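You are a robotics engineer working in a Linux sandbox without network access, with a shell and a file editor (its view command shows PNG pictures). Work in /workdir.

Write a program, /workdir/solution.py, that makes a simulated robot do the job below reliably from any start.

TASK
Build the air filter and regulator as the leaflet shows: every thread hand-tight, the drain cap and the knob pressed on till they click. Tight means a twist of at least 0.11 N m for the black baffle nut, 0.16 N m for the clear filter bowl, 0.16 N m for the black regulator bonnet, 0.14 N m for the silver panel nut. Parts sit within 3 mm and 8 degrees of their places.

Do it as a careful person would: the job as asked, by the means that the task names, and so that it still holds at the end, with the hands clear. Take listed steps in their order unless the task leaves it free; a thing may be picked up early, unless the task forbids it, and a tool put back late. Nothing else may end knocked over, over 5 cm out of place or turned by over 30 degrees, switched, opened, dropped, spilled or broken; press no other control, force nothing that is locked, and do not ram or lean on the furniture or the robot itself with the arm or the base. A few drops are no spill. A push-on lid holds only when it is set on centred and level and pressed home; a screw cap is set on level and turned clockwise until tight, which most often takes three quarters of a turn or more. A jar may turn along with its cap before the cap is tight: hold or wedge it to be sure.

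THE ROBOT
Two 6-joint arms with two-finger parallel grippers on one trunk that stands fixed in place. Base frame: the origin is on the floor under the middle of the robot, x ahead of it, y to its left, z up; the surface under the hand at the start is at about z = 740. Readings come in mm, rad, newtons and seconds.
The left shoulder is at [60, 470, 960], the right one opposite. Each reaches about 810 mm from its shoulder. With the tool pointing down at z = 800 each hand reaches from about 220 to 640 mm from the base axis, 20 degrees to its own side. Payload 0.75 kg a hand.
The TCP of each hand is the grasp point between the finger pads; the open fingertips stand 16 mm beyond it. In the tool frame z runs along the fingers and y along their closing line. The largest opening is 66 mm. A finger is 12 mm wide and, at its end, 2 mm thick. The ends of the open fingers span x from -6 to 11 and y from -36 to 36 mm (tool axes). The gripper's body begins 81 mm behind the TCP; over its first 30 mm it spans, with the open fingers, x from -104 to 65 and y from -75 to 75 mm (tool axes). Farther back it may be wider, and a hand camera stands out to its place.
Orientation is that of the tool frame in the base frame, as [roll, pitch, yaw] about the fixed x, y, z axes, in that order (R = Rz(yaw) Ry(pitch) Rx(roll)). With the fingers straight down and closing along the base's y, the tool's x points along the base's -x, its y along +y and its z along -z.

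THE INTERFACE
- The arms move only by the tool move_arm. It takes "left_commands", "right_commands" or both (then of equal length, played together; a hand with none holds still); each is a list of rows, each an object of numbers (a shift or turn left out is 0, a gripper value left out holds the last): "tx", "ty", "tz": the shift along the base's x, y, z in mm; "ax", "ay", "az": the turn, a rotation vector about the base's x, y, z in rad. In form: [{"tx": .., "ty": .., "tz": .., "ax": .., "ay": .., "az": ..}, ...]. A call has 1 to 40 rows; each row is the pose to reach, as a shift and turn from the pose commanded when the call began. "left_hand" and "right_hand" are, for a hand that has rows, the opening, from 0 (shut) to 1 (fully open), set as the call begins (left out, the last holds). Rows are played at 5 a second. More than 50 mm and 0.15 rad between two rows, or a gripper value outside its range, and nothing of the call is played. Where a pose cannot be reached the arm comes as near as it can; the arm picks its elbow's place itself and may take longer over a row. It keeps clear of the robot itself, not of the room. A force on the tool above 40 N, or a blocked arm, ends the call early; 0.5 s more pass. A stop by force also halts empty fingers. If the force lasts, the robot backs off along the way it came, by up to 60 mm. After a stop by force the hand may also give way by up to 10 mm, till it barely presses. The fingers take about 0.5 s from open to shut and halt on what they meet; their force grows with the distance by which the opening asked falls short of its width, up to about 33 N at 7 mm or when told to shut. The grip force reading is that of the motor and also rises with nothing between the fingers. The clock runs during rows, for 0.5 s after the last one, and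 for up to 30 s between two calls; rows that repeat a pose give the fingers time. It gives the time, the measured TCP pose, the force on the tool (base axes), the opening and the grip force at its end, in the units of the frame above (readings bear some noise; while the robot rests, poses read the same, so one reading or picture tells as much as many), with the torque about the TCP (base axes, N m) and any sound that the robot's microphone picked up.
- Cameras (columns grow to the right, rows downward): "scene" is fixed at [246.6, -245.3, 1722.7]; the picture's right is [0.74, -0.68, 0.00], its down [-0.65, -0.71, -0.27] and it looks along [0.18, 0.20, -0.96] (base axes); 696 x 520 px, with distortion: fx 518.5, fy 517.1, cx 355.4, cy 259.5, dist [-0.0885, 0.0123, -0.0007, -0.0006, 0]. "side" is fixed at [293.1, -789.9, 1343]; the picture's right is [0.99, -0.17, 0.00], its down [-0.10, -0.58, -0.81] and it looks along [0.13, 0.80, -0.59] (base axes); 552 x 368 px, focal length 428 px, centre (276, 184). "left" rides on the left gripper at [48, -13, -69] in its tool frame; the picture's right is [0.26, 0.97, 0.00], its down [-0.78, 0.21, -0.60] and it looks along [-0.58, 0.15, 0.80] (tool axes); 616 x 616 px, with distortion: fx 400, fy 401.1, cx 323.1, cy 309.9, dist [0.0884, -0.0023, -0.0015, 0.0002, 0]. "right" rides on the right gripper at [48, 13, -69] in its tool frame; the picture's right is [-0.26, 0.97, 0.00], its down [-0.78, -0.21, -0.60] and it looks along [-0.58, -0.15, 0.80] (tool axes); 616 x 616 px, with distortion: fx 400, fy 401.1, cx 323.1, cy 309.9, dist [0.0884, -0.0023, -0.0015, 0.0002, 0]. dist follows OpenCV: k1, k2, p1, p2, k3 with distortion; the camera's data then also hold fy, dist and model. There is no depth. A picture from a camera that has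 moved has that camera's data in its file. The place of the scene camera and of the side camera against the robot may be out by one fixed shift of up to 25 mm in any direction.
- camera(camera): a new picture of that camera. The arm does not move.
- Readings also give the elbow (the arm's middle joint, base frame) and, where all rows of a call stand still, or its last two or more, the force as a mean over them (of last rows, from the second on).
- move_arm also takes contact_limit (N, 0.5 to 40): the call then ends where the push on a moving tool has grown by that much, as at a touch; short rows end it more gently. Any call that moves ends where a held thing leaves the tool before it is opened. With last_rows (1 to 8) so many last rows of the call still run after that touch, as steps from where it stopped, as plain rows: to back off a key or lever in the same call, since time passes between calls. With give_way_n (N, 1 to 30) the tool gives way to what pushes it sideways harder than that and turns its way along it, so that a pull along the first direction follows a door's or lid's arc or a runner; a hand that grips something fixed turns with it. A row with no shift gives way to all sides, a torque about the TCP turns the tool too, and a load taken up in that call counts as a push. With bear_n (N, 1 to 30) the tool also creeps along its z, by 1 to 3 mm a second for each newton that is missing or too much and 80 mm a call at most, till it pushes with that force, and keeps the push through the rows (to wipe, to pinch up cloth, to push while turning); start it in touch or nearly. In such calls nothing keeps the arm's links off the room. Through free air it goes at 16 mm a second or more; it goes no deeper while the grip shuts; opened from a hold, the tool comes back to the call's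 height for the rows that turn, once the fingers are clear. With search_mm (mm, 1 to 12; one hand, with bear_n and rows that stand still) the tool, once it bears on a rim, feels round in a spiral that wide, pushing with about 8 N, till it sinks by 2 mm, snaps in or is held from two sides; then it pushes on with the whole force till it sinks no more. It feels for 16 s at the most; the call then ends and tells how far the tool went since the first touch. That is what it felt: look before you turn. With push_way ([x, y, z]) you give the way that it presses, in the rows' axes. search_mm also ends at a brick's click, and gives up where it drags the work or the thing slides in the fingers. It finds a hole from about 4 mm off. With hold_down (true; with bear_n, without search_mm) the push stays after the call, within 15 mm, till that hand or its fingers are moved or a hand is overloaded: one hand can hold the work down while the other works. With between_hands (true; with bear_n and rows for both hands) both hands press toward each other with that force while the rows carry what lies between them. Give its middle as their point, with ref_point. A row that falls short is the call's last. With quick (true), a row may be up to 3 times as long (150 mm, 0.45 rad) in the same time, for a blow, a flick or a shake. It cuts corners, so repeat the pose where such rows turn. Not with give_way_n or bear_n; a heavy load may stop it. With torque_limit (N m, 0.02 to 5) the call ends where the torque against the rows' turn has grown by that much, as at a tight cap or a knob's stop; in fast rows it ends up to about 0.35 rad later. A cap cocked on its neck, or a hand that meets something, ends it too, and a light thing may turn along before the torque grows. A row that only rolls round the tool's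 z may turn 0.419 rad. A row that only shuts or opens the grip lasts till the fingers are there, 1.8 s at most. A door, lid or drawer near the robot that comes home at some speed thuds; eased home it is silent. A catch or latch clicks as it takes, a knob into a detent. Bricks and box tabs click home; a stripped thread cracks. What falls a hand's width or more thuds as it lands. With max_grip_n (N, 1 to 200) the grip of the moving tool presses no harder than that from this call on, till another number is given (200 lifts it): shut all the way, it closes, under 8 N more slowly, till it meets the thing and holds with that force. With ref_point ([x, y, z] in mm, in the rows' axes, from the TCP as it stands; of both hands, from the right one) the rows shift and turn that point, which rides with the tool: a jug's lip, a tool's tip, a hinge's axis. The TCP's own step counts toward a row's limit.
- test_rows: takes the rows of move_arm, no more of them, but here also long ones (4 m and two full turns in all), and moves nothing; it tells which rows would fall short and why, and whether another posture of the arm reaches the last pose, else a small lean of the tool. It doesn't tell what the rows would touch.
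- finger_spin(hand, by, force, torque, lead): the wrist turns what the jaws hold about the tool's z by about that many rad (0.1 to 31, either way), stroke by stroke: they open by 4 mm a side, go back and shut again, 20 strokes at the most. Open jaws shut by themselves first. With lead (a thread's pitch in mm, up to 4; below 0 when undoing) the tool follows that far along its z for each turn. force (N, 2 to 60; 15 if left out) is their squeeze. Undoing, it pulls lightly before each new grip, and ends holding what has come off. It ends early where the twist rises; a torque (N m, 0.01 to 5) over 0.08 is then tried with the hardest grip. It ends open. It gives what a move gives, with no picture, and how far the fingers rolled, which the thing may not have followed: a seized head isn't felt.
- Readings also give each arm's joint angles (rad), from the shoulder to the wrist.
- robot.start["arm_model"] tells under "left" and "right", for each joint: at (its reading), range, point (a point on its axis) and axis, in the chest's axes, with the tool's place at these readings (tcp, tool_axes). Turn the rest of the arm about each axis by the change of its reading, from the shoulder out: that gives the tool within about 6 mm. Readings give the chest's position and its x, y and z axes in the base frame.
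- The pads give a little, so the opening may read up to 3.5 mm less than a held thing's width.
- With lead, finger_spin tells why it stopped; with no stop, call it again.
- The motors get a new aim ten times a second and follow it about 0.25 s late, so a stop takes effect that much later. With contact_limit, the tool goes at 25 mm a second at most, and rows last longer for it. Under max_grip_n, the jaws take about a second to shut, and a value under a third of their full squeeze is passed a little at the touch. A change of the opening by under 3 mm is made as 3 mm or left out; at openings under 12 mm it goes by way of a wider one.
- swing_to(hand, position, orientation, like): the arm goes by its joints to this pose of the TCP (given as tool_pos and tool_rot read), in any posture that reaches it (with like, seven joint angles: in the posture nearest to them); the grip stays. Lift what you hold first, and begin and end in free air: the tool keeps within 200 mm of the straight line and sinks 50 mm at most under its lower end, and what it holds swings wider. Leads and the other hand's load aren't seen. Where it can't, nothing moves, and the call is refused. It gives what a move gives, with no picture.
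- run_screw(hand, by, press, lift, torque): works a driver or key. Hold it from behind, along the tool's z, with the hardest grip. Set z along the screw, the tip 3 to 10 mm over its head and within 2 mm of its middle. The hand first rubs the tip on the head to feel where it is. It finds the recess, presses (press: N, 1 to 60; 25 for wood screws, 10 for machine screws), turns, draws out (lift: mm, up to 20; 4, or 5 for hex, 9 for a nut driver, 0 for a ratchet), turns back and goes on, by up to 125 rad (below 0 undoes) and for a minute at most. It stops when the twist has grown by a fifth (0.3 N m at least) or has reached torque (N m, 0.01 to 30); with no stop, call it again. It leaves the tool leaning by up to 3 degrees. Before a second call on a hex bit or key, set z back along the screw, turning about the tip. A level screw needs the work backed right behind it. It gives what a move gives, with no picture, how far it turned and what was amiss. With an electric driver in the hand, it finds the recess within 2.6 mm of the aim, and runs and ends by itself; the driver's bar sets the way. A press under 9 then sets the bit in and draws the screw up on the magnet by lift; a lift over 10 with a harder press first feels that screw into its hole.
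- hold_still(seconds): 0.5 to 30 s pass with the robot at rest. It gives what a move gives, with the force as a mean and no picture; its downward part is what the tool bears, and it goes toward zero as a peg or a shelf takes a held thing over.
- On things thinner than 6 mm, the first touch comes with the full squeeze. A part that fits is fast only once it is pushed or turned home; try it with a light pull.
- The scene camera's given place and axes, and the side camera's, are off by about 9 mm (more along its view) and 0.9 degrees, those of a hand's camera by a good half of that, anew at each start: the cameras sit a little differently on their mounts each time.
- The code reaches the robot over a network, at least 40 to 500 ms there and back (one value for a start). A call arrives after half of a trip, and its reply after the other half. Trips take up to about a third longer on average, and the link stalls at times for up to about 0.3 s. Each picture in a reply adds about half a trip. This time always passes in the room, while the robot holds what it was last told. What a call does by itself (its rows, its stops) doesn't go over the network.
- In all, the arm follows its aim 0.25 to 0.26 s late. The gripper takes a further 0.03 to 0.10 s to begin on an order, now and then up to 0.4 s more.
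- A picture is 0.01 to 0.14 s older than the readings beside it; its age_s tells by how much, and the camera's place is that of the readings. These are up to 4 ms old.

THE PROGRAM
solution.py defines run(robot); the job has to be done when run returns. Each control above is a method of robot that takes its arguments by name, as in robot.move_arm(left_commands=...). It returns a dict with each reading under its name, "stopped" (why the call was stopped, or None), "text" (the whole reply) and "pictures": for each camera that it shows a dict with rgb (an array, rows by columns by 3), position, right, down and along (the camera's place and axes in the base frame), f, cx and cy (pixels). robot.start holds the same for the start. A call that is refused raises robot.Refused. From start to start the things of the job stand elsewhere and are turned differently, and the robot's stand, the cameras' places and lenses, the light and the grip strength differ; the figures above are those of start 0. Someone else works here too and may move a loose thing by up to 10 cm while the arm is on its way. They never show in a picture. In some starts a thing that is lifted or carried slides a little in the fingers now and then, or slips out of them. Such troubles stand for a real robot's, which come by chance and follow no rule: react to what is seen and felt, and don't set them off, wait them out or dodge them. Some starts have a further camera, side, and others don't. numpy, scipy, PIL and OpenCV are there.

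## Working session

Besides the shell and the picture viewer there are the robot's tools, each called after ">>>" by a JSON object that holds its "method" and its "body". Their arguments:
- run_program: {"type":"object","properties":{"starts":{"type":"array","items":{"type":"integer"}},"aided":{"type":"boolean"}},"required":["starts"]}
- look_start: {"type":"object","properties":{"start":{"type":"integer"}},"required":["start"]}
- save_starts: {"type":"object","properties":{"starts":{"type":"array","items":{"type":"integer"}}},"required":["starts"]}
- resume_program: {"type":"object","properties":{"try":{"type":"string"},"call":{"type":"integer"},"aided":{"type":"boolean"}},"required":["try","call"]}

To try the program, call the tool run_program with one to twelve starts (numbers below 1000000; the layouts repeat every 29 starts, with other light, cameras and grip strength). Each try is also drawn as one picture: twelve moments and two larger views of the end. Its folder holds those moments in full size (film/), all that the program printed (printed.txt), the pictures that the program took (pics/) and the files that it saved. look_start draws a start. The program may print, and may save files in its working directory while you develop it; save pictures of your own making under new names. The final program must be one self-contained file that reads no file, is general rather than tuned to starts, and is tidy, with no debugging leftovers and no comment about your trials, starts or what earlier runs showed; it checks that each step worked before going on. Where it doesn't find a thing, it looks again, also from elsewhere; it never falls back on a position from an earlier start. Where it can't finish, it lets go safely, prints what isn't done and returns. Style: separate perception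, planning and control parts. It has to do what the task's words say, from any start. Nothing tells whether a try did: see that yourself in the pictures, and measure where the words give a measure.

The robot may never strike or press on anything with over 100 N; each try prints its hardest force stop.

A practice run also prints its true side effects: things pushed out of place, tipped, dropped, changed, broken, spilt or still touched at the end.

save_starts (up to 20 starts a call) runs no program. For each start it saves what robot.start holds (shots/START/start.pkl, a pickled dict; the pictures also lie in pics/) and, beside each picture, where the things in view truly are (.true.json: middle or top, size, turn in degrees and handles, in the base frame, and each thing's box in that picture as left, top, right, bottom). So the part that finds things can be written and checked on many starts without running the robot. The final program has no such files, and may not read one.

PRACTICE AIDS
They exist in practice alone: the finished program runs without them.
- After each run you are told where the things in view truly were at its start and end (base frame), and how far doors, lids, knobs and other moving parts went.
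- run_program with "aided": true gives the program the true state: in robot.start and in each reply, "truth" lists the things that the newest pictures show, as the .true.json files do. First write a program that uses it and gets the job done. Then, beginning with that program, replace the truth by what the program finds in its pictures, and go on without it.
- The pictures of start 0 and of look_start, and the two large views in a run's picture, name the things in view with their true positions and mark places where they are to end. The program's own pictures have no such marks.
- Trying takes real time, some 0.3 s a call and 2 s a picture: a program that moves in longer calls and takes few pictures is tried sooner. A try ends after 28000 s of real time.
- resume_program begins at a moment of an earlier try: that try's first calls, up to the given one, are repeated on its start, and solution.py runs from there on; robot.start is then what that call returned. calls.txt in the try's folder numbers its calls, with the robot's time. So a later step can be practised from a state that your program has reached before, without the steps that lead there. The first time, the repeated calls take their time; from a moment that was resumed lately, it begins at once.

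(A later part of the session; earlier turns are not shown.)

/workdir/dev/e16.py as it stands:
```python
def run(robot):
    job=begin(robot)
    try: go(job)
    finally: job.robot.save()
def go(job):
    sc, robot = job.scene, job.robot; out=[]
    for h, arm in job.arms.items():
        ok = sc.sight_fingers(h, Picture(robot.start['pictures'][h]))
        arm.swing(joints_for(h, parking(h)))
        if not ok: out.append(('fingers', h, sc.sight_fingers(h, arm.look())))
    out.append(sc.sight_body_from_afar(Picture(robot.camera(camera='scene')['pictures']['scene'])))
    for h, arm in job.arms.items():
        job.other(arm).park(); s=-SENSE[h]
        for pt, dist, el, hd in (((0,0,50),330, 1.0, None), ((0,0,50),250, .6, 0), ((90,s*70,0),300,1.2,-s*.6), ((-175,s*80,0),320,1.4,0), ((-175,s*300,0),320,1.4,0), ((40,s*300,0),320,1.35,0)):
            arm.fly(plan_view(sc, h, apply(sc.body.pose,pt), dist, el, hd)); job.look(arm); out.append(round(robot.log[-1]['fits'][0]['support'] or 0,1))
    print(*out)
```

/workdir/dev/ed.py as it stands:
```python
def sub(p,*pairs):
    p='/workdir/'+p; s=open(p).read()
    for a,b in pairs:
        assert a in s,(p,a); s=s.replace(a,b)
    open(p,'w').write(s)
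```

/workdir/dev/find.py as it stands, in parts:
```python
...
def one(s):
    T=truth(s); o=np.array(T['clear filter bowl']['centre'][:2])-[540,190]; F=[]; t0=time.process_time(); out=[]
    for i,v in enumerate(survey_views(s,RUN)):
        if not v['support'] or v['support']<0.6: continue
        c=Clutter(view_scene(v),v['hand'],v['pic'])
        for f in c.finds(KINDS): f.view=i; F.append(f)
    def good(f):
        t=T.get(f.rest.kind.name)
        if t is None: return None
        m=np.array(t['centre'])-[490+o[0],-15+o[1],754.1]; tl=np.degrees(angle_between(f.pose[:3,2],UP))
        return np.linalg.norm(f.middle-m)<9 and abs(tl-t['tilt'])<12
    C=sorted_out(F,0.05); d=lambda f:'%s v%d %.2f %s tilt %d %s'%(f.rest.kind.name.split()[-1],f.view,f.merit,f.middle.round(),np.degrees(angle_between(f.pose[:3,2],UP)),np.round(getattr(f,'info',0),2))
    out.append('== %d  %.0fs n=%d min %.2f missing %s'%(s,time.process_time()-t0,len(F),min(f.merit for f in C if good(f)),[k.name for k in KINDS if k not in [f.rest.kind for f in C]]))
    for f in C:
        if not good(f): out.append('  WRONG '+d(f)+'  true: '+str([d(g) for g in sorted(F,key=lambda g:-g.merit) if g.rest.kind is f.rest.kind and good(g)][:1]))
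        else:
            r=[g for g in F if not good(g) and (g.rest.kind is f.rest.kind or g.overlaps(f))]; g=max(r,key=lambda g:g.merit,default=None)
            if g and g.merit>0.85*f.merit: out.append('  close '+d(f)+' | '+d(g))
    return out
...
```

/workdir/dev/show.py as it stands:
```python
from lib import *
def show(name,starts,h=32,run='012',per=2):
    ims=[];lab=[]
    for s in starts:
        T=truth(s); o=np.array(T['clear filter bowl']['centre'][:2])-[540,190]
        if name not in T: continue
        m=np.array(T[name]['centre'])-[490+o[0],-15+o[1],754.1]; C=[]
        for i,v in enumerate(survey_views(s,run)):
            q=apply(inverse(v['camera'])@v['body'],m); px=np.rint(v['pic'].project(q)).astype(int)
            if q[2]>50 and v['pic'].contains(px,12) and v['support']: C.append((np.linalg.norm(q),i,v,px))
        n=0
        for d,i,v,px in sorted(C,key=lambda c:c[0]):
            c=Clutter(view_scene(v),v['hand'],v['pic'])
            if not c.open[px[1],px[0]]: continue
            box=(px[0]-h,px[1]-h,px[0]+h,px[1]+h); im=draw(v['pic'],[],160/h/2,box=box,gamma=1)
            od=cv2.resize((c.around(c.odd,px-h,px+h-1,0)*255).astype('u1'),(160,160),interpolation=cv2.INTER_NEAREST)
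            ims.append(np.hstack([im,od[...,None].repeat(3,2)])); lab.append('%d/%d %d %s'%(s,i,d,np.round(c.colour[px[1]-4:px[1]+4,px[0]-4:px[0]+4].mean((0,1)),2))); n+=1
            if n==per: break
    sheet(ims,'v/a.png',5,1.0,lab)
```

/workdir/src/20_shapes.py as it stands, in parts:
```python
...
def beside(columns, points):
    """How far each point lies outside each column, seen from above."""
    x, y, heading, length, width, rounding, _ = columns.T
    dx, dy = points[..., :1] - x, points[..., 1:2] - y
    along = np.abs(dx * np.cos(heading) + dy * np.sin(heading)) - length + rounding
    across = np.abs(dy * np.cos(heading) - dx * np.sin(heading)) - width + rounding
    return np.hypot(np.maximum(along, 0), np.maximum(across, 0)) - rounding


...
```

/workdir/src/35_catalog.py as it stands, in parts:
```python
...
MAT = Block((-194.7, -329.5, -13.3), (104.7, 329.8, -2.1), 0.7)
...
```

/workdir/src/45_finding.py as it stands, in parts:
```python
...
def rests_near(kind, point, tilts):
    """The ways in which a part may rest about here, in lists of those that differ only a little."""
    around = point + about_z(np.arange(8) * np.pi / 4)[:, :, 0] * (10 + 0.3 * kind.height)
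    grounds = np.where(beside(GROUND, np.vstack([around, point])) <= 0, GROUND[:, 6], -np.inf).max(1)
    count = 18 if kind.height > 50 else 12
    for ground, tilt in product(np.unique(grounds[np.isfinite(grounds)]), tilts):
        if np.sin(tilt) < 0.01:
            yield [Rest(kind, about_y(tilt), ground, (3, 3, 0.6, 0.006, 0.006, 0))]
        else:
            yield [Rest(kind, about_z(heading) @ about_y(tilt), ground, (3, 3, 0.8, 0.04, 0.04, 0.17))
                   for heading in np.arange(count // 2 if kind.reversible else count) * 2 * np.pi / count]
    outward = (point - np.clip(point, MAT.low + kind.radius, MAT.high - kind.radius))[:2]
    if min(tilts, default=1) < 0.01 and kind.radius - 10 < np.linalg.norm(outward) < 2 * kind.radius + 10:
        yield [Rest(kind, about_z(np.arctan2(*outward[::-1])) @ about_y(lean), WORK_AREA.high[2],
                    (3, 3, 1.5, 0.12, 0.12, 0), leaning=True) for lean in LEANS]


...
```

>>> {"method": "run_program", "body": {"starts": [0,2,5,9,10,15,16,19,22,27]}}

```text
start 0: the program ran to its end; ended at 47 s after 28 calls; force stops 0; side effects: none; picture: runs/026_start0/film.png
truly, at the start (base frame, mm): red bowl seal middle [345.0, 70.0, 761.0], turned -90.0 degrees; white swirl vane middle [345.0, 150.0, 758.0], turned -90.0 degrees; bronze filter element middle [345.0, 225.0, 768.0], turned -90.0 degrees; black bowl guard middle [465.0, 225.0, 782.0], turned -90.0 degrees; small valve spring middle [379.0, -295.0, 763.0], turned -123.0 degrees; brass poppet middle [414.0, -179.0, 767.0], turned 104.0 degrees; white valve seat middle [345.0, -350.0, 763.0], turned -90.0 degrees; black diaphragm middle [285.0, -377.0, 755.0], turned -58.0 degrees; green main spring middle [308.0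, -112.0, 768.0], turned 42.0 degrees; steel spring button middle [562.0, -354.0, 759.0], turned 127.0 degrees; black baffle nut middle [423.0, 87.0, 759.0], turned -124.0 degrees; clear filter bowl middle [540.0, 140.0, 800.0], turned -90.0 degrees; orange drain cap middle [430.0, 145.0, 759.0], turned -90.0 degrees; black regulator bonnet middle [499.0, -386.0, 778.0], turned -69.0 degrees; silver panel nut middle [631.0, -289.0, 745.0], turned -159.0 degrees; blue adjusting knob middle [587.0, -120.0, 767.0], turned -140.0 degrees
truly, at the end (base frame, mm): red bowl seal middle [345.0, 70.0, 761.0], turned -90.0 degrees; white swirl vane middle [345.0, 150.0, 758.0], turned -90.0 degrees; bronze filter element middle [345.0, 225.0, 768.0], turned -90.0 degrees; black bowl guard middle [465.0, 225.0, 782.0], turned -90.0 degrees; small valve spring middle [379.0, -295.0, 763.0], turned -123.0 degrees; brass poppet middle [414.0, -179.0, 767.0], turned 104.0 degrees; white valve seat middle [345.0, -350.0, 763.0], turned -90.0 degrees; black diaphragm middle [285.0, -377.0, 755.0], turned -58.0 degrees; green main spring middle [308.0, -112.0, 768.0], turned 42.0 degrees; steel spring button middle [562.0, -354.0, 759.0], turned 127.0 degrees; black baffle nut middle [423.0, 87.0, 759.0], turned -124.0 degrees; clear filter bowl middle [540.0, 140.0, 800.0], turned -90.0 degrees; orange drain cap middle [430.0, 145.0, 759.0], turned -90.0 degrees; black regulator bonnet middle [499.0, -386.0, 778.0], turned -69.0 degrees; silver panel nut middle [631.0, -289.0, 745.0], turned -159.0 degrees; blue adjusting knob middle [587.0, -120.0, 767.0], turned -140.0 degrees
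True 0.9 0.9 0.9 0.9 0.9 1.0 0.8 0.8 0.9 0.9 0.8 0.8

start 2: the program ran to its end; ended at 50 s after 28 calls; force stops 0; side effects: none; picture: runs/026_start2/film.png
truly, at the start (base frame, mm): red bowl seal middle [345.0, 170.0, 761.0], turned -90.0 degrees; white swirl vane middle [345.0, 250.0, 758.0], turned -90.0 degrees; bronze filter element middle [345.0, 325.0, 768.0], turned -90.0 degrees; black bowl guard middle [465.0, 325.0, 782.0], turned -90.0 degrees; small valve spring middle [284.0, -164.0, 746.0], turned 89.0 degrees; brass poppet middle [324.0, -42.0, 767.0], turned 110.0 degrees; white valve seat middle [345.0, -250.0, 763.0], turned -90.0 degrees; black diaphragm middle [303.0, 69.0, 759.0], turned 176.0 degrees; green main spring middle [316.0, 14.0, 768.0], turned -68.0 degrees; steel spring button middle [410.0, -227.0, 759.0], turned 86.0 degrees; black baffle nut middle [319.0, 376.0, 755.0], turned 75.0 degrees; clear filter bowl middle [540.0, 240.0, 800.0], turned -90.0 degrees; orange drain cap middle [430.0, 245.0, 759.0], turned -90.0 degrees; black regulator bonnet middle [510.0, -253.0, 778.0], turned -146.0 degrees; silver panel nut middle [633.0, -104.0, 745.0], turned 137.0 degrees; blue adjusting knob middle [550.0, -135.0, 767.0], turned -141.0 degrees
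truly, at the end (base frame, mm): red bowl seal middle [345.0, 170.0, 761.0], turned -90.0 degrees; white swirl vane middle [345.0, 250.0, 758.0], turned -90.0 degrees; bronze filter element middle [345.0, 325.0, 768.0], turned -90.0 degrees; black bowl guard middle [465.0, 325.0, 782.0], turned -90.0 degrees; small valve spring middle [284.0, -164.0, 746.0], turned 89.0 degrees; brass poppet middle [324.0, -42.0, 767.0], turned 110.0 degrees; white valve seat middle [345.0, -250.0, 763.0], turned -90.0 degrees; black diaphragm middle [303.0, 69.0, 759.0], turned 176.0 degrees; green main spring middle [316.0, 14.0, 768.0], turned -68.0 degrees; steel spring button middle [410.0, -227.0, 759.0], turned 86.0 degrees; black baffle nut middle [319.0, 376.0, 755.0], turned 75.0 degrees; clear filter bowl middle [540.0, 240.0, 800.0], turned -90.0 degrees; orange drain cap middle [430.0, 245.0, 759.0], turned -90.0 degrees; black regulator bonnet middle [510.0, -253.0, 778.0], turned -146.0 degrees; silver panel nut middle [633.0, -104.0, 745.0], turned 137.0 degrees; blue adjusting knob middle [550.0, -135.0, 767.0], turned -141.0 degrees
True 0.8 0.8 0.9 0.9 0.8 1.0 0.9 0.9 0.9 0.9 1.0 1.0

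start 5: the program ran to its end; ended at 54 s after 28 calls; force stops 0; side effects: none; picture: runs/026_start5/film.png
truly, at the start (base frame, mm): red bowl seal middle [395.0, 120.0, 761.0], turned -90.0 degrees; white swirl vane middle [395.0, 200.0, 758.0], turned -90.0 degrees; bronze filter element middle [395.0, 275.0, 768.0], turned -90.0 degrees; black bowl guard middle [515.0, 275.0, 782.0], turned -90.0 degrees; small valve spring middle [335.0, -169.0, 751.0], turned 162.0 degrees; brass poppet middle [362.0, -112.0, 767.0], turned 38.0 degrees; white valve seat middle [395.0, -300.0, 763.0], turned -90.0 degrees; black diaphragm middle [458.0, -315.0, 759.0], turned 50.0 degrees; green main spring middle [410.0, -250.0, 768.0], turned 81.0 degrees; steel spring button middle [624.0, -333.0, 759.0], turned 24.0 degrees; black baffle nut middle [490.0, 120.0, 759.0], turned -90.0 degrees; clear filter bowl middle [590.0, 190.0, 800.0], turned -90.0 degrees; orange drain cap middle [480.0, 195.0, 759.0], turned -90.0 degrees; black regulator bonnet middle [548.0, -316.0, 778.0], turned 175.0 degrees; silver panel nut middle [631.0, -18.0, 757.0], turned -81.0 degrees; blue adjusting knob middle [669.0, -275.0, 755.0], turned -179.0 degrees
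truly, at the end (base frame, mm): red bowl seal middle [395.0, 120.0, 761.0], turned -90.0 degrees; white swirl vane middle [395.0, 200.0, 758.0], turned -90.0 degrees; bronze filter element middle [395.0, 275.0, 768.0], turned -90.0 degrees; black bowl guard middle [515.0, 275.0, 782.0], turned -90.0 degrees; small valve spring middle [335.0, -169.0, 751.0], turned 162.0 degrees; brass poppet middle [362.0, -112.0, 767.0], turned 38.0 degrees; white valve seat middle [395.0, -300.0, 763.0], turned -90.0 degrees; black diaphragm middle [458.0, -315.0, 759.0], turned 50.0 degrees; green main spring middle [410.0, -250.0, 768.0], turned 81.0 degrees; steel spring button middle [624.0, -333.0, 759.0], turned 24.0 degrees; black baffle nut middle [490.0, 120.0, 759.0], turned -90.0 degrees; clear filter bowl middle [590.0, 190.0, 800.0], turned -90.0 degrees; orange drain cap middle [480.0, 195.0, 759.0], turned -90.0 degrees; black regulator bonnet middle [548.0, -316.0, 778.0], turned 175.0 degrees; silver panel nut middle [631.0, -18.0, 757.0], turned -81.0 degrees; blue adjusting knob middle [669.0, -275.0, 755.0], turned -179.0 degrees
True 0.7 0.8 0.9 0.9 0.9 0.9 0.9 0.9 0.9 0.9 0.9 0.7

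start 9: the program ran to its end; ended at 59 s after 28 calls; force stops 0; side effects: none; picture: runs/026_start9/film.png
truly, at the start (base frame, mm): red bowl seal middle [345.0, 120.0, 761.0], turned -90.0 degrees; white swirl vane middle [345.0, 200.0, 758.0], turned -90.0 degrees; bronze filter element middle [345.0, 275.0, 768.0], turned -90.0 degrees; black bowl guard middle [465.0, 275.0, 782.0], turned -90.0 degrees; small valve spring middle [305.0, -94.0, 763.0], turned -170.0 degrees; brass poppet middle [297.0, -213.0, 767.0], turned -90.0 degrees; white valve seat middle [345.0, -300.0, 763.0], turned -90.0 degrees; black diaphragm middle [410.0, -308.0, 759.0], turned -150.0 degrees; green main spring middle [570.0, 14.0, 768.0], turned 16.0 degrees; steel spring button middle [636.0, -325.0, 747.0], turned 115.0 degrees; black baffle nut middle [590.0, 66.0, 759.0], turned -169.0 degrees; clear filter bowl middle [540.0, 190.0, 800.0], turned -90.0 degrees; orange drain cap middle [430.0, 195.0, 759.0], turned -90.0 degrees; black regulator bonnet middle [490.0, -308.0, 778.0], turned -103.0 degrees; silver panel nut middle [562.0, -227.0, 757.0], turned 120.0 degrees; blue adjusting knob middle [480.0, -217.0, 767.0], turned -96.0 degrees
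truly, at the end (base frame, mm): red bowl seal middle [345.0, 120.0, 761.0], turned -90.0 degrees; white swirl vane middle [345.0, 200.0, 758.0], turned -90.0 degrees; bronze filter element middle [345.0, 275.0, 768.0], turned -90.0 degrees; black bowl guard middle [465.0, 275.0, 782.0], turned -90.0 degrees; small valve spring middle [305.0, -94.0, 763.0], turned -170.0 degrees; brass poppet middle [297.0, -213.0, 767.0], turned -90.0 degrees; white valve seat middle [345.0, -300.0, 763.0], turned -90.0 degrees; black diaphragm middle [410.0, -308.0, 759.0], turned -150.0 degrees; green main spring middle [570.0, 14.0, 768.0], turned 16.0 degrees; steel spring button middle [636.0, -325.0, 747.0], turned 115.0 degrees; black baffle nut middle [590.0, 66.0, 759.0], turned -169.0 degrees; clear filter bowl middle [540.0, 190.0, 800.0], turned -90.0 degrees; orange drain cap middle [430.0, 195.0, 759.0], turned -90.0 degrees; black regulator bonnet middle [490.0, -308.0, 778.0], turned -103.0 degrees; silver panel nut middle [562.0, -227.0, 757.0], turned 120.0 degrees; blue adjusting knob middle [480.0, -217.0, 767.0], turned -96.0 degrees
True 0.9 0.8 0.9 0.9 0.9 0.9 0.9 0.8 0.9 0.9 0.9 0.8

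start 10: the program ran to its end; ended at 50 s after 28 calls; force stops 0; side effects: none; picture: runs/026_start10/film.png
truly, at the start (base frame, mm): red bowl seal middle [395.0, 20.0, 761.0], turned -90.0 degrees; white swirl vane middle [395.0, 100.0, 758.0], turned -90.0 degrees; bronze filter element middle [395.0, 175.0, 768.0], turned -90.0 degrees; black bowl guard middle [515.0, 175.0, 782.0], turned -90.0 degrees; small valve spring middle [461.0, -265.0, 763.0], turned 102.0 degrees; brass poppet middle [370.0, -227.0, 767.0], turned -160.0 degrees; white valve seat middle [395.0, -400.0, 763.0], turned -90.0 degrees; black diaphragm middle [629.0, -86.0, 759.0], turned -73.0 degrees; green main spring middle [480.0, -325.0, 768.0], turned -90.0 degrees; steel spring button middle [379.0, -135.0, 759.0], turned -106.0 degrees; black baffle nut middle [331.0, 60.0, 754.0], turned 120.0 degrees; clear filter bowl middle [590.0, 90.0, 800.0], turned -90.0 degrees; orange drain cap middle [480.0, 95.0, 759.0], turned -90.0 degrees; black regulator bonnet middle [549.0, -399.0, 778.0], turned 7.0 degrees; silver panel nut middle [729.0, -381.0, 745.0], turned 118.0 degrees; blue adjusting knob middle [594.0, -291.0, 767.0], turned -139.0 degrees
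truly, at the end (base frame, mm): red bowl seal middle [395.0, 20.0, 761.0], turned -90.0 degrees; white swirl vane middle [395.0, 100.0, 758.0], turned -90.0 degrees; bronze filter element middle [395.0, 175.0, 768.0], turned -90.0 degrees; black bowl guard middle [515.0, 175.0, 782.0], turned -90.0 degrees; small valve spring middle [461.0, -265.0, 763.0], turned 102.0 degrees; brass poppet middle [370.0, -227.0, 767.0], turned -160.0 degrees; white valve seat middle [395.0, -400.0, 763.0], turned -90.0 degrees; black diaphragm middle [629.0, -86.0, 759.0], turned -73.0 degrees; green main spring middle [480.0, -325.0, 768.0], turned -90.0 degrees; steel spring button middle [379.0, -135.0, 759.0], turned -106.0 degrees; black baffle nut middle [331.0, 60.0, 754.0], turned 120.0 degrees; clear filter bowl middle [590.0, 90.0, 800.0], turned -90.0 degrees; orange drain cap middle [480.0, 95.0, 759.0], turned -90.0 degrees; black regulator bonnet middle [549.0, -399.0, 778.0], turned 7.0 degrees; silver panel nut middle [729.0, -381.0, 745.0], turned 118.0 degrees; blue adjusting knob middle [594.0, -291.0, 767.0], turned -139.0 degrees
True 0.9 0.9 0.9 0.9 0.9 0.9 0.9 0.8 0.9 0.9 1.0 1.0

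start 15: the program ran to its end; ended at 57 s after 28 calls; force stops 0; side effects: none; picture: runs/026_start15/film.png
truly, at the start (base frame, mm): red bowl seal middle [345.0, 120.0, 761.0], turned -90.0 degrees; white swirl vane middle [345.0, 200.0, 758.0], turned -90.0 degrees; bronze filter element middle [345.0, 275.0, 768.0], turned -90.0 degrees; black bowl guard middle [465.0, 275.0, 782.0], turned -90.0 degrees; small valve spring middle [392.0, -174.0, 763.0], turned -49.0 degrees; brass poppet middle [274.0, -197.0, 748.0], turned -81.0 degrees; white valve seat middle [345.0, -300.0, 763.0], turned -90.0 degrees; black diaphragm middle [440.0, -150.0, 759.0], turned -90.0 degrees; green main spring middle [400.0, -294.0, 768.0], turned 93.0 degrees; steel spring button middle [381.0, -249.0, 759.0], turned -144.0 degrees; black baffle nut middle [553.0, 322.0, 756.0], turned 114.0 degrees; clear filter bowl middle [540.0, 190.0, 800.0], turned -90.0 degrees; orange drain cap middle [430.0, 195.0, 759.0], turned -90.0 degrees; black regulator bonnet middle [499.0, -293.0, 778.0], turned 5.0 degrees; silver panel nut middle [525.0, -169.0, 757.0], turned 22.0 degrees; blue adjusting knob middle [615.0, -242.0, 761.0], turned 72.0 degrees
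truly, at the end (base frame, mm): red bowl seal middle [345.0, 120.0, 761.0], turned -90.0 degrees; white swirl vane middle [345.0, 200.0, 758.0], turned -90.0 degrees; bronze filter element middle [345.0, 275.0, 768.0], turned -90.0 degrees; black bowl guard middle [465.0, 275.0, 782.0], turned -90.0 degrees; small valve spring middle [392.0, -174.0, 763.0], turned -49.0 degrees; brass poppet middle [274.0, -197.0, 748.0], turned -81.0 degrees; white valve seat middle [345.0, -300.0, 763.0], turned -90.0 degrees; black diaphragm middle [440.0, -150.0, 759.0], turned -90.0 degrees; green main spring middle [400.0, -294.0, 768.0], turned 93.0 degrees; steel spring button middle [381.0, -249.0, 759.0], turned -144.0 degrees; black baffle nut middle [553.0, 322.0, 756.0], turned 114.0 degrees; clear filter bowl middle [540.0, 190.0, 800.0], turned -90.0 degrees; orange drain cap middle [430.0, 195.0, 759.0], turned -90.0 degrees; black regulator bonnet middle [499.0, -293.0, 778.0], turned 5.0 degrees; silver panel nut middle [525.0, -169.0, 757.0], turned 22.0 degrees; blue adjusting knob middle [615.0, -242.0, 761.0], turned 72.0 degrees
True 0.9 0.8 0.9 0.9 0.9 0.9 0.9 0.8 0.9 0.9 0.9 0.9

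start 16: the program ran to its end; ended at 51 s after 28 calls; force stops 0; side effects: none; picture: runs/026_start16/film.png
truly, at the start (base frame, mm): red bowl seal middle [395.0, 20.0, 761.0], turned -90.0 degrees; white swirl vane middle [395.0, 100.0, 758.0], turned -90.0 degrees; bronze filter element middle [395.0, 175.0, 768.0], turned -90.0 degrees; black bowl guard middle [515.0, 175.0, 782.0], turned -90.0 degrees; small valve spring middle [385.0, -294.0, 763.0], turned 93.0 degrees; brass poppet middle [347.0, -184.0, 767.0], turned 172.0 degrees; white valve seat middle [395.0, -400.0, 763.0], turned -90.0 degrees; black diaphragm middle [633.0, -45.0, 759.0], turned 87.0 degrees; green main spring middle [315.0, -65.0, 751.0], turned -81.0 degrees; steel spring button middle [382.0, -145.0, 759.0], turned -146.0 degrees; black baffle nut middle [338.0, 75.0, 756.0], turned -19.0 degrees; clear filter bowl middle [590.0, 90.0, 800.0], turned -90.0 degrees; orange drain cap middle [480.0, 95.0, 759.0], turned -90.0 degrees; black regulator bonnet middle [688.0, -497.0, 766.0], turned -35.0 degrees; silver panel nut middle [675.0, -178.0, 745.0], turned 78.0 degrees; blue adjusting knob middle [672.0, -355.0, 755.0], turned -44.0 degrees
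truly, at the end (base frame, mm): red bowl seal middle [395.0, 20.0, 761.0], turned -90.0 degrees; white swirl vane middle [395.0, 100.0, 758.0], turned -90.0 degrees; bronze filter element middle [395.0, 175.0, 768.0], turned -90.0 degrees; black bowl guard middle [515.0, 175.0, 782.0], turned -90.0 degrees; small valve spring middle [385.0, -294.0, 763.0], turned 93.0 degrees; brass poppet middle [347.0, -184.0, 767.0], turned 172.0 degrees; white valve seat middle [395.0, -400.0, 763.0], turned -90.0 degrees; black diaphragm middle [633.0, -45.0, 759.0], turned 87.0 degrees; green main spring middle [315.0, -65.0, 751.0], turned -81.0 degrees; steel spring button middle [382.0, -145.0, 759.0], turned -146.0 degrees; black baffle nut middle [338.0, 75.0, 756.0], turned -19.0 degrees; clear filter bowl middle [590.0, 90.0, 800.0], turned -90.0 degrees; orange drain cap middle [480.0, 95.0, 759.0], turned -90.0 degrees; black regulator bonnet middle [688.0, -497.0, 766.0], turned -35.0 degrees; silver panel nut middle [675.0, -178.0, 745.0], turned 78.0 degrees; blue adjusting knob middle [672.0, -355.0, 755.0], turned -44.0 degrees
True 0.9 0.9 0.8 0.9 0.9 0.9 0.8 0.9 0.9 0.9 1.0 1.0

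start 19: the program ran to its end; ended at 50 s after 28 calls; force stops 0; side effects: none; picture: runs/026_start19/film.png
truly, at the start (base frame, mm): red bowl seal middle [345.0, 120.0, 761.0], turned -90.0 degrees; white swirl vane middle [345.0, 200.0, 758.0], turned -90.0 degrees; bronze filter element middle [345.0, 275.0, 768.0], turned -90.0 degrees; black bowl guard middle [465.0, 275.0, 782.0], turned -90.0 degrees; small valve spring middle [322.0, -79.0, 763.0], turned 85.0 degrees; brass poppet middle [381.0, -187.0, 767.0], turned -179.0 degrees; white valve seat middle [345.0, -300.0, 763.0], turned -90.0 degrees; black diaphragm middle [334.0, 53.0, 759.0], turned -149.0 degrees; green main spring middle [367.0, -252.0, 768.0], turned 129.0 degrees; steel spring button middle [299.0, -274.0, 759.0], turned 114.0 degrees; black baffle nut middle [329.0, -29.0, 759.0], turned -81.0 degrees; clear filter bowl middle [540.0, 190.0, 800.0], turned -90.0 degrees; orange drain cap middle [430.0, 195.0, 759.0], turned -90.0 degrees; black regulator bonnet middle [606.0, -5.0, 767.0], turned -14.0 degrees; silver panel nut middle [586.0, -226.0, 757.0], turned -58.0 degrees; blue adjusting knob middle [606.0, -131.0, 764.0], turned 55.0 degrees
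truly, at the end (base frame, mm): red bowl seal middle [345.0, 120.0, 761.0], turned -90.0 degrees; white swirl vane middle [345.0, 200.0, 758.0], turned -90.0 degrees; bronze filter element middle [345.0, 275.0, 768.0], turned -90.0 degrees; black bowl guard middle [465.0, 275.0, 782.0], turned -90.0 degrees; small valve spring middle [322.0, -79.0, 763.0], turned 85.0 degrees; brass poppet middle [381.0, -187.0, 767.0], turned -179.0 degrees; white valve seat middle [345.0, -300.0, 763.0], turned -90.0 degrees; black diaphragm middle [334.0, 53.0, 759.0], turned -149.0 degrees; green main spring middle [367.0, -252.0, 768.0], turned 129.0 degrees; steel spring button middle [299.0, -274.0, 759.0], turned 114.0 degrees; black baffle nut middle [329.0, -29.0, 759.0], turned -81.0 degrees; clear filter bowl middle [540.0, 190.0, 800.0], turned -90.0 degrees; orange drain cap middle [430.0, 195.0, 759.0], turned -90.0 degrees; black regulator bonnet middle [606.0, -5.0, 767.0], turned -14.0 degrees; silver panel nut middle [586.0, -226.0, 757.0], turned -58.0 degrees; blue adjusting knob middle [606.0, -131.0, 764.0], turned 55.0 degrees
True 0.8 0.8 0.9 0.8 0.9 0.9 0.8 0.8 0.9 0.9 1.0 0.9

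start 22: the program ran to its end; ended at 47 s after 28 calls; force stops 0; side effects: none; picture: runs/026_start22/film.png
truly, at the start (base frame, mm): red bowl seal middle [345.0, 70.0, 761.0], turned -90.0 degrees; white swirl vane middle [345.0, 150.0, 758.0], turned -90.0 degrees; bronze filter element middle [345.0, 225.0, 768.0], turned -90.0 degrees; black bowl guard middle [465.0, 225.0, 782.0], turned -90.0 degrees; small valve spring middle [278.0, -193.0, 751.0], turned 175.0 degrees; brass poppet middle [352.0, -150.0, 767.0], turned 29.0 degrees; white valve seat middle [345.0, -350.0, 763.0], turned -90.0 degrees; black diaphragm middle [287.0, -78.0, 756.0], turned -17.0 degrees; green main spring middle [272.0, -397.0, 751.0], turned -79.0 degrees; steel spring button middle [529.0, -409.0, 747.0], turned -31.0 degrees; black baffle nut middle [605.0, -50.0, 755.0], turned 98.0 degrees; clear filter bowl middle [540.0, 140.0, 800.0], turned -90.0 degrees; orange drain cap middle [430.0, 145.0, 759.0], turned -90.0 degrees; black regulator bonnet middle [583.0, -337.0, 778.0], turned 158.0 degrees; silver panel nut middle [488.0, -311.0, 757.0], turned -99.0 degrees; blue adjusting knob middle [591.0, -132.0, 767.0], turned -12.0 degrees
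truly, at the end (base frame, mm): red bowl seal middle [345.0, 70.0, 761.0], turned -90.0 degrees; white swirl vane middle [345.0, 150.0, 758.0], turned -90.0 degrees; bronze filter element middle [345.0, 225.0, 768.0], turned -90.0 degrees; black bowl guard middle [465.0, 225.0, 782.0], turned -90.0 degrees; small valve spring middle [278.0, -193.0, 751.0], turned 175.0 degrees; brass poppet middle [352.0, -150.0, 767.0], turned 29.0 degrees; white valve seat middle [345.0, -350.0, 763.0], turned -90.0 degrees; black diaphragm middle [287.0, -78.0, 756.0], turned -17.0 degrees; green main spring middle [272.0, -397.0, 751.0], turned -79.0 degrees; steel spring button middle [529.0, -409.0, 747.0], turned -31.0 degrees; black baffle nut middle [605.0, -50.0, 755.0], turned 98.0 degrees; clear filter bowl middle [540.0, 140.0, 800.0], turned -90.0 degrees; orange drain cap middle [430.0, 145.0, 759.0], turned -90.0 degrees; black regulator bonnet middle [583.0, -337.0, 778.0], turned 158.0 degrees; silver panel nut middle [488.0, -311.0, 757.0], turned -99.0 degrees; blue adjusting knob middle [591.0, -132.0, 767.0], turned -12.0 degrees
True 0.8 0.9 0.8 0.9 0.9 0.9 0.9 0.8 0.9 0.9 0.9 0.9

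start 27: the program ran to its end; ended at 51 s after 28 calls; force stops 0; side effects: none; picture: runs/026_start27/film.png
truly, at the start (base frame, mm): red bowl seal middle [395.0, 120.0, 761.0], turned -90.0 degrees; white swirl vane middle [395.0, 200.0, 758.0], turned -90.0 degrees; bronze filter element middle [395.0, 275.0, 768.0], turned -90.0 degrees; black bowl guard middle [515.0, 275.0, 782.0], turned -90.0 degrees; small valve spring middle [376.0, -246.0, 763.0], turned 161.0 degrees; brass poppet middle [434.0, -160.0, 767.0], turned 26.0 degrees; white valve seat middle [395.0, -300.0, 763.0], turned -90.0 degrees; black diaphragm middle [490.0, -150.0, 759.0], turned -90.0 degrees; green main spring middle [438.0, -374.0, 751.0], turned -179.0 degrees; steel spring button middle [617.0, -327.0, 759.0], turned 17.0 degrees; black baffle nut middle [367.0, -16.0, 759.0], turned -58.0 degrees; clear filter bowl middle [590.0, 190.0, 800.0], turned -90.0 degrees; orange drain cap middle [480.0, 195.0, 759.0], turned -90.0 degrees; black regulator bonnet middle [467.0, -392.0, 766.0], turned 13.0 degrees; silver panel nut middle [664.0, -178.0, 752.0], turned 155.0 degrees; blue adjusting knob middle [560.0, -154.0, 767.0], turned -114.0 degrees
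truly, at the end (base frame, mm): red bowl seal middle [395.0, 120.0, 761.0], turned -90.0 degrees; white swirl vane middle [395.0, 200.0, 758.0], turned -90.0 degrees; bronze filter element middle [395.0, 275.0, 768.0], turned -90.0 degrees; black bowl guard middle [515.0, 275.0, 782.0], turned -90.0 degrees; small valve spring middle [376.0, -246.0, 763.0], turned 161.0 degrees; brass poppet middle [434.0, -160.0, 767.0], turned 26.0 degrees; white valve seat middle [395.0, -300.0, 763.0], turned -90.0 degrees; black diaphragm middle [490.0, -150.0, 759.0], turned -90.0 degrees; green main spring middle [438.0, -374.0, 751.0], turned -179.0 degrees; steel spring button middle [617.0, -327.0, 759.0], turned 17.0 degrees; black baffle nut middle [367.0, -16.0, 759.0], turned -58.0 degrees; clear filter bowl middle [590.0, 190.0, 800.0], turned -90.0 degrees; orange drain cap middle [480.0, 195.0, 759.0], turned -90.0 degrees; black regulator bonnet middle [467.0, -392.0, 766.0], turned 13.0 degrees; silver panel nut middle [664.0, -178.0, 752.0], turned 155.0 degrees; blue adjusting knob middle [560.0, -154.0, 767.0], turned -114.0 degrees
True 0.8 0.8 0.8 0.9 0.9 0.8 0.9 0.9 0.9 0.9 1.0 1.0
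```

```bash
cd /workdir
sed -i "s/if not v\['support'\] or v\['support'\]<0.6: continue/if not v['support'] or v['support']<0.6 or i%6<2: continue/" dev/find.py; cp dev/find.py /tmp/find_run.py; export OMP_NUM_THREADS=1 OPENBLAS_NUM_THREADS=1; time python3 /tmp/find_run.py 026 0 2 5 9 10 15 16 19 22 27
```

```text
== 0  23s n=291 min 0.40 missing []
  close spring v9 0.71 [-182.  -47.   14.] tilt 0 [ 0.94  0.81  0.03 52.    1.  ] | spring v9 0.68 [-179.  -47.    2.] tilt 0 [ 0.85  0.84  0.08 49.    1.  ]
  WRONG spring v10 0.29 [-112. -228.   -2.] tilt 11 [ 0.62  0.69  1.53 35.    1.  ]  true: ['spring v10 0.28 [-111. -229.    9.] tilt 0 [ 0.64  0.67  0.01 35.    1.  ]']
== 2  24s n=319 min 0.35 missing []
  close poppet v9 0.52 [-166.  -77.   13.] tilt 0 [ 0.57  0.9   0.11 53.    1.  ] | poppet v9 0.48 [-164.  -78.    2.] tilt 3 [ 0.61  0.85  5.79 52.    1.  ]
  WRONG spring v10 0.21 [-208. -202.   -3.] tilt 0 [ 0.44  0.7   0.04 34.    1.  ]  true: ['spring v10 0.20 [-206. -201.   -8.] tilt 90 [ 0.49  0.79  0.33 25.    0.8 ]']
== 5  28s n=359 min 0.39 missing []
  close poppet v3 0.59 [-178.  -97.   13.] tilt 0 [ 0.72  0.86  0.02 50.    1.  ] | poppet v3 0.52 [-175. -103.    1.] tilt 0 [ 0.69  0.82  0.07 50.    1.  ]
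  WRONG nut v3 0.55 [98. -4. -3.] tilt 0 [  0.66   0.81   8.43 105.     1.  ]  true: ['nut v9 0.52 [92. -3.  3.] tilt 0 [  0.64   0.77   0.12 106.     1.  ]']
  close cap v3 0.54 [-60. 210.   5.] tilt 0 [ 0.89  0.83  0.01 29.    1.  ] | cap v3 0.49 [-55. 214.  -4.] tilt 7 [ 0.86  0.82  2.44 29.    1.  ]
  WRONG button v11 0.48 [  90. -320.   -6.] tilt 0 [ 0.66  0.8   0.97 51.    1.  ]  true: ['button v11 0.46 [  84. -318.    5.] tilt 0 [ 0.57  0.84  1.55 53.    1.  ]']
== 9  29s n=371 min 0.35 missing []
  close nut v2 0.70 [104.  79.  -1.] tilt 2 [ 0.91  0.78  5.69 82.    1.  ] | nut v3 0.62 [113.  82.  -7.] tilt 0 [ 0.8   0.81  0.05 57.    1.  ]
  close spring v9 0.45 [-185.  -79.    9.] tilt 0 [ 0.72  0.8   0.02 35.    1.  ] | spring v3 0.39 [-183.  -84.   -3.] tilt 0 [ 0.58  0.86  0.08 33.    1.  ]
  WRONG poppet v9 0.45 [-193. -204.    1.] tilt 0 [ 0.62  0.79  0.04 51.    1.  ]  true: ['poppet v9 0.43 [-194. -198.   13.] tilt 0 [ 0.62  0.77  0.02 51.    1.  ]']
  close button v11 0.44 [ 146. -309.   -6.] tilt 179 [ 0.8   0.81  0.21 41.    0.8 ] | button v11 0.39 [ 143. -309.   -6.] tilt 0 [ 0.77  0.66  0.12 51.    1.  ]
== 10  23s n=305 min 0.35 missing []
== 15  21s n=286 min 0.19 missing []
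  WRONG poppet v10 0.13 [-209. -184.    1.] tilt 0 [ 0.31  0.62  0.96 50.    1.  ]  true: ['poppet v10 0.13 [-216. -182.   -7.] tilt 90 [ 0.36  0.63  0.66 52.    0.8 ]']
== 16  30s n=399 min 0.20 missing []
  close poppet v3 0.54 [-193.  -69.   13.] tilt 0 [ 0.77  0.77  0.06 53.    1.  ] | poppet v3 0.51 [-189.  -76.    1.] tilt 0 [ 0.78  0.75  0.09 53.    1.  ]
  close spring v3 0.20 [-225.   51.   -3.] tilt 90 [ 0.54  0.69  0.33 34.    0.8 ] | spring v3 0.18 [-228.   54.    2.] tilt 0 [ 0.38  0.65  4.84 50.    1.  ]
== 19  38s n=532 min 0.23 missing []
  close poppet v9 0.54 [-110. -172.   13.] tilt 0 [ 0.64  0.87  0.01 51.    1.  ] | poppet v9 0.52 [-106. -176.    2.] tilt 3 [ 0.65  0.85  5.2  53.    1.  ]
  close spring v9 0.43 [-168.  -64.    9.] tilt 0 [ 0.75  0.76  0.04 36.    1.  ] | spring v9 0.41 [-167.  -65.   -1.] tilt 5 [ 0.82  0.78 14.36 35.    1.  ]
  WRONG button v10 0.38 [-194. -258.   -6.] tilt 0 [ 0.71  0.68  0.08 53.    1.  ]  true: ['button v10 0.31 [-191. -259.    6.] tilt 0 [ 0.67  0.62  0.03 54.    1.  ]']
== 22  32s n=428 min 0.25 missing []
== 27  23s n=286 min 0.18 missing []
  WRONG spring v10 0.55 [-167. -228.   -2.] tilt 11 [ 0.8   0.88  3.24 33.    1.  ]  true: ['spring v10 0.50 [-164. -231.    9.] tilt 0 [ 0.73  0.83  0.03 36.    1.  ]']
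  close poppet v9 0.53 [-106. -145.   13.] tilt 0 [ 0.68  0.83  0.17 50.    1.  ] | poppet v9 0.46 [-102. -148.    2.] tilt 4 [ 0.69  0.77  4.73 53.    1.  ]
  WRONG cap v3 0.07 [-133.  306.    5.] tilt 0 [ 0.31  0.52  0.03 29.    1.  ]  true: ['cap v4 0.03 [-59. 216.   5.] tilt 0 [ 0.09  0.66  1.22 19.    1.  ]']
real	2m21.402s
user	4m33.418s
sys	0m2.495s
```

```bash
cd /workdir && python3 - <<'EOF'
exec(open('dev/ed.py').read())
sub('src/20_shapes.py',("    return np.hypot(np.maximum(along, 0), np.maximum(across, 0)) - rounding","    return (np.hypot(np.maximum(along, 0), np.maximum(across, 0))\n            + np.minimum(np.maximum(along, across), 0) - rounding)"))
sub('src/45_finding.py',("kind.radius - 10 < np.linalg.norm(outward)","max(kind.radius - 10, 0) < np.linalg.norm(outward)"))
EOF
export OMP_NUM_THREADS=1 OPENBLAS_NUM_THREADS=1; time python3 /tmp/find_run.py 026 0 2 5 9 10 15 16 19 22 27; python3 - <<'EOF'
exec(open('dev/show.py').read())
import lib
show('orange drain cap',[27],run='026',per=4); a=cv2.imread('v/a.png')
show('brass poppet',[15,5],run='026',per=2); b=cv2.imread('v/a.png')
show('small valve spring',[2,0],run='026',per=2); c=cv2.imread('v/a.png')
show('green main spring',[16,27],run='026',per=2); d=cv2.imread('v/a.png')
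w=max(x.shape[1] for x in (a,b,c,d)); cv2.imwrite('v/a.png',np.vstack([np.pad(x,((0,0),(0,w-x.shape[1]),(0,0))) for x in (a,b,c,d)]))
EOF
```

```text
== 0  20s n=244 min 0.28 missing []
== 2  21s n=276 min 0.35 missing []
  WRONG spring v10 0.21 [-208. -202.   -3.] tilt 0 [ 0.44  0.7   0.04 34.    1.  ]  true: ['spring v10 0.20 [-206. -201.   -8.] tilt 90 [ 0.49  0.79  0.33 25.    0.8 ]']
== 5  22s n=258 min 0.39 missing []
== 9  25s n=310 min 0.35 missing []
  close button v11 0.44 [ 146. -309.   -6.] tilt 179 [ 0.8   0.81  0.21 41.    0.8 ] | button v11 0.39 [ 143. -309.   -6.] tilt 0 [ 0.77  0.66  0.12 51.    1.  ]
== 10  21s n=260 min 0.35 missing []
== 15  20s n=259 min 0.19 missing []
  WRONG poppet v10 0.13 [-209. -184.    1.] tilt 0 [ 0.31  0.62  0.96 50.    1.  ]  true: ['poppet v10 0.13 [-216. -182.   -7.] tilt 90 [ 0.36  0.63  0.66 52.    0.8 ]']
== 16  26s n=309 min 0.20 missing []
  close spring v3 0.20 [-225.   51.   -3.] tilt 90 [ 0.54  0.69  0.33 34.    0.8 ] | spring v3 0.18 [-228.   54.    2.] tilt 0 [ 0.38  0.65  4.84 50.    1.  ]
== 19  30s n=386 min 0.20 missing []
== 22  27s n=351 min 0.25 missing []
== 27  21s n=246 min 0.18 missing []
  WRONG cap v3 0.07 [-133.  306.    5.] tilt 0 [ 0.31  0.52  0.03 29.    1.  ]  true: ['cap v4 0.03 [-59. 216.   5.] tilt 0 [ 0.09  0.66  1.22 19.    1.  ]']
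real	2m4.006s
user	3m57.975s
sys	0m1.934s
```

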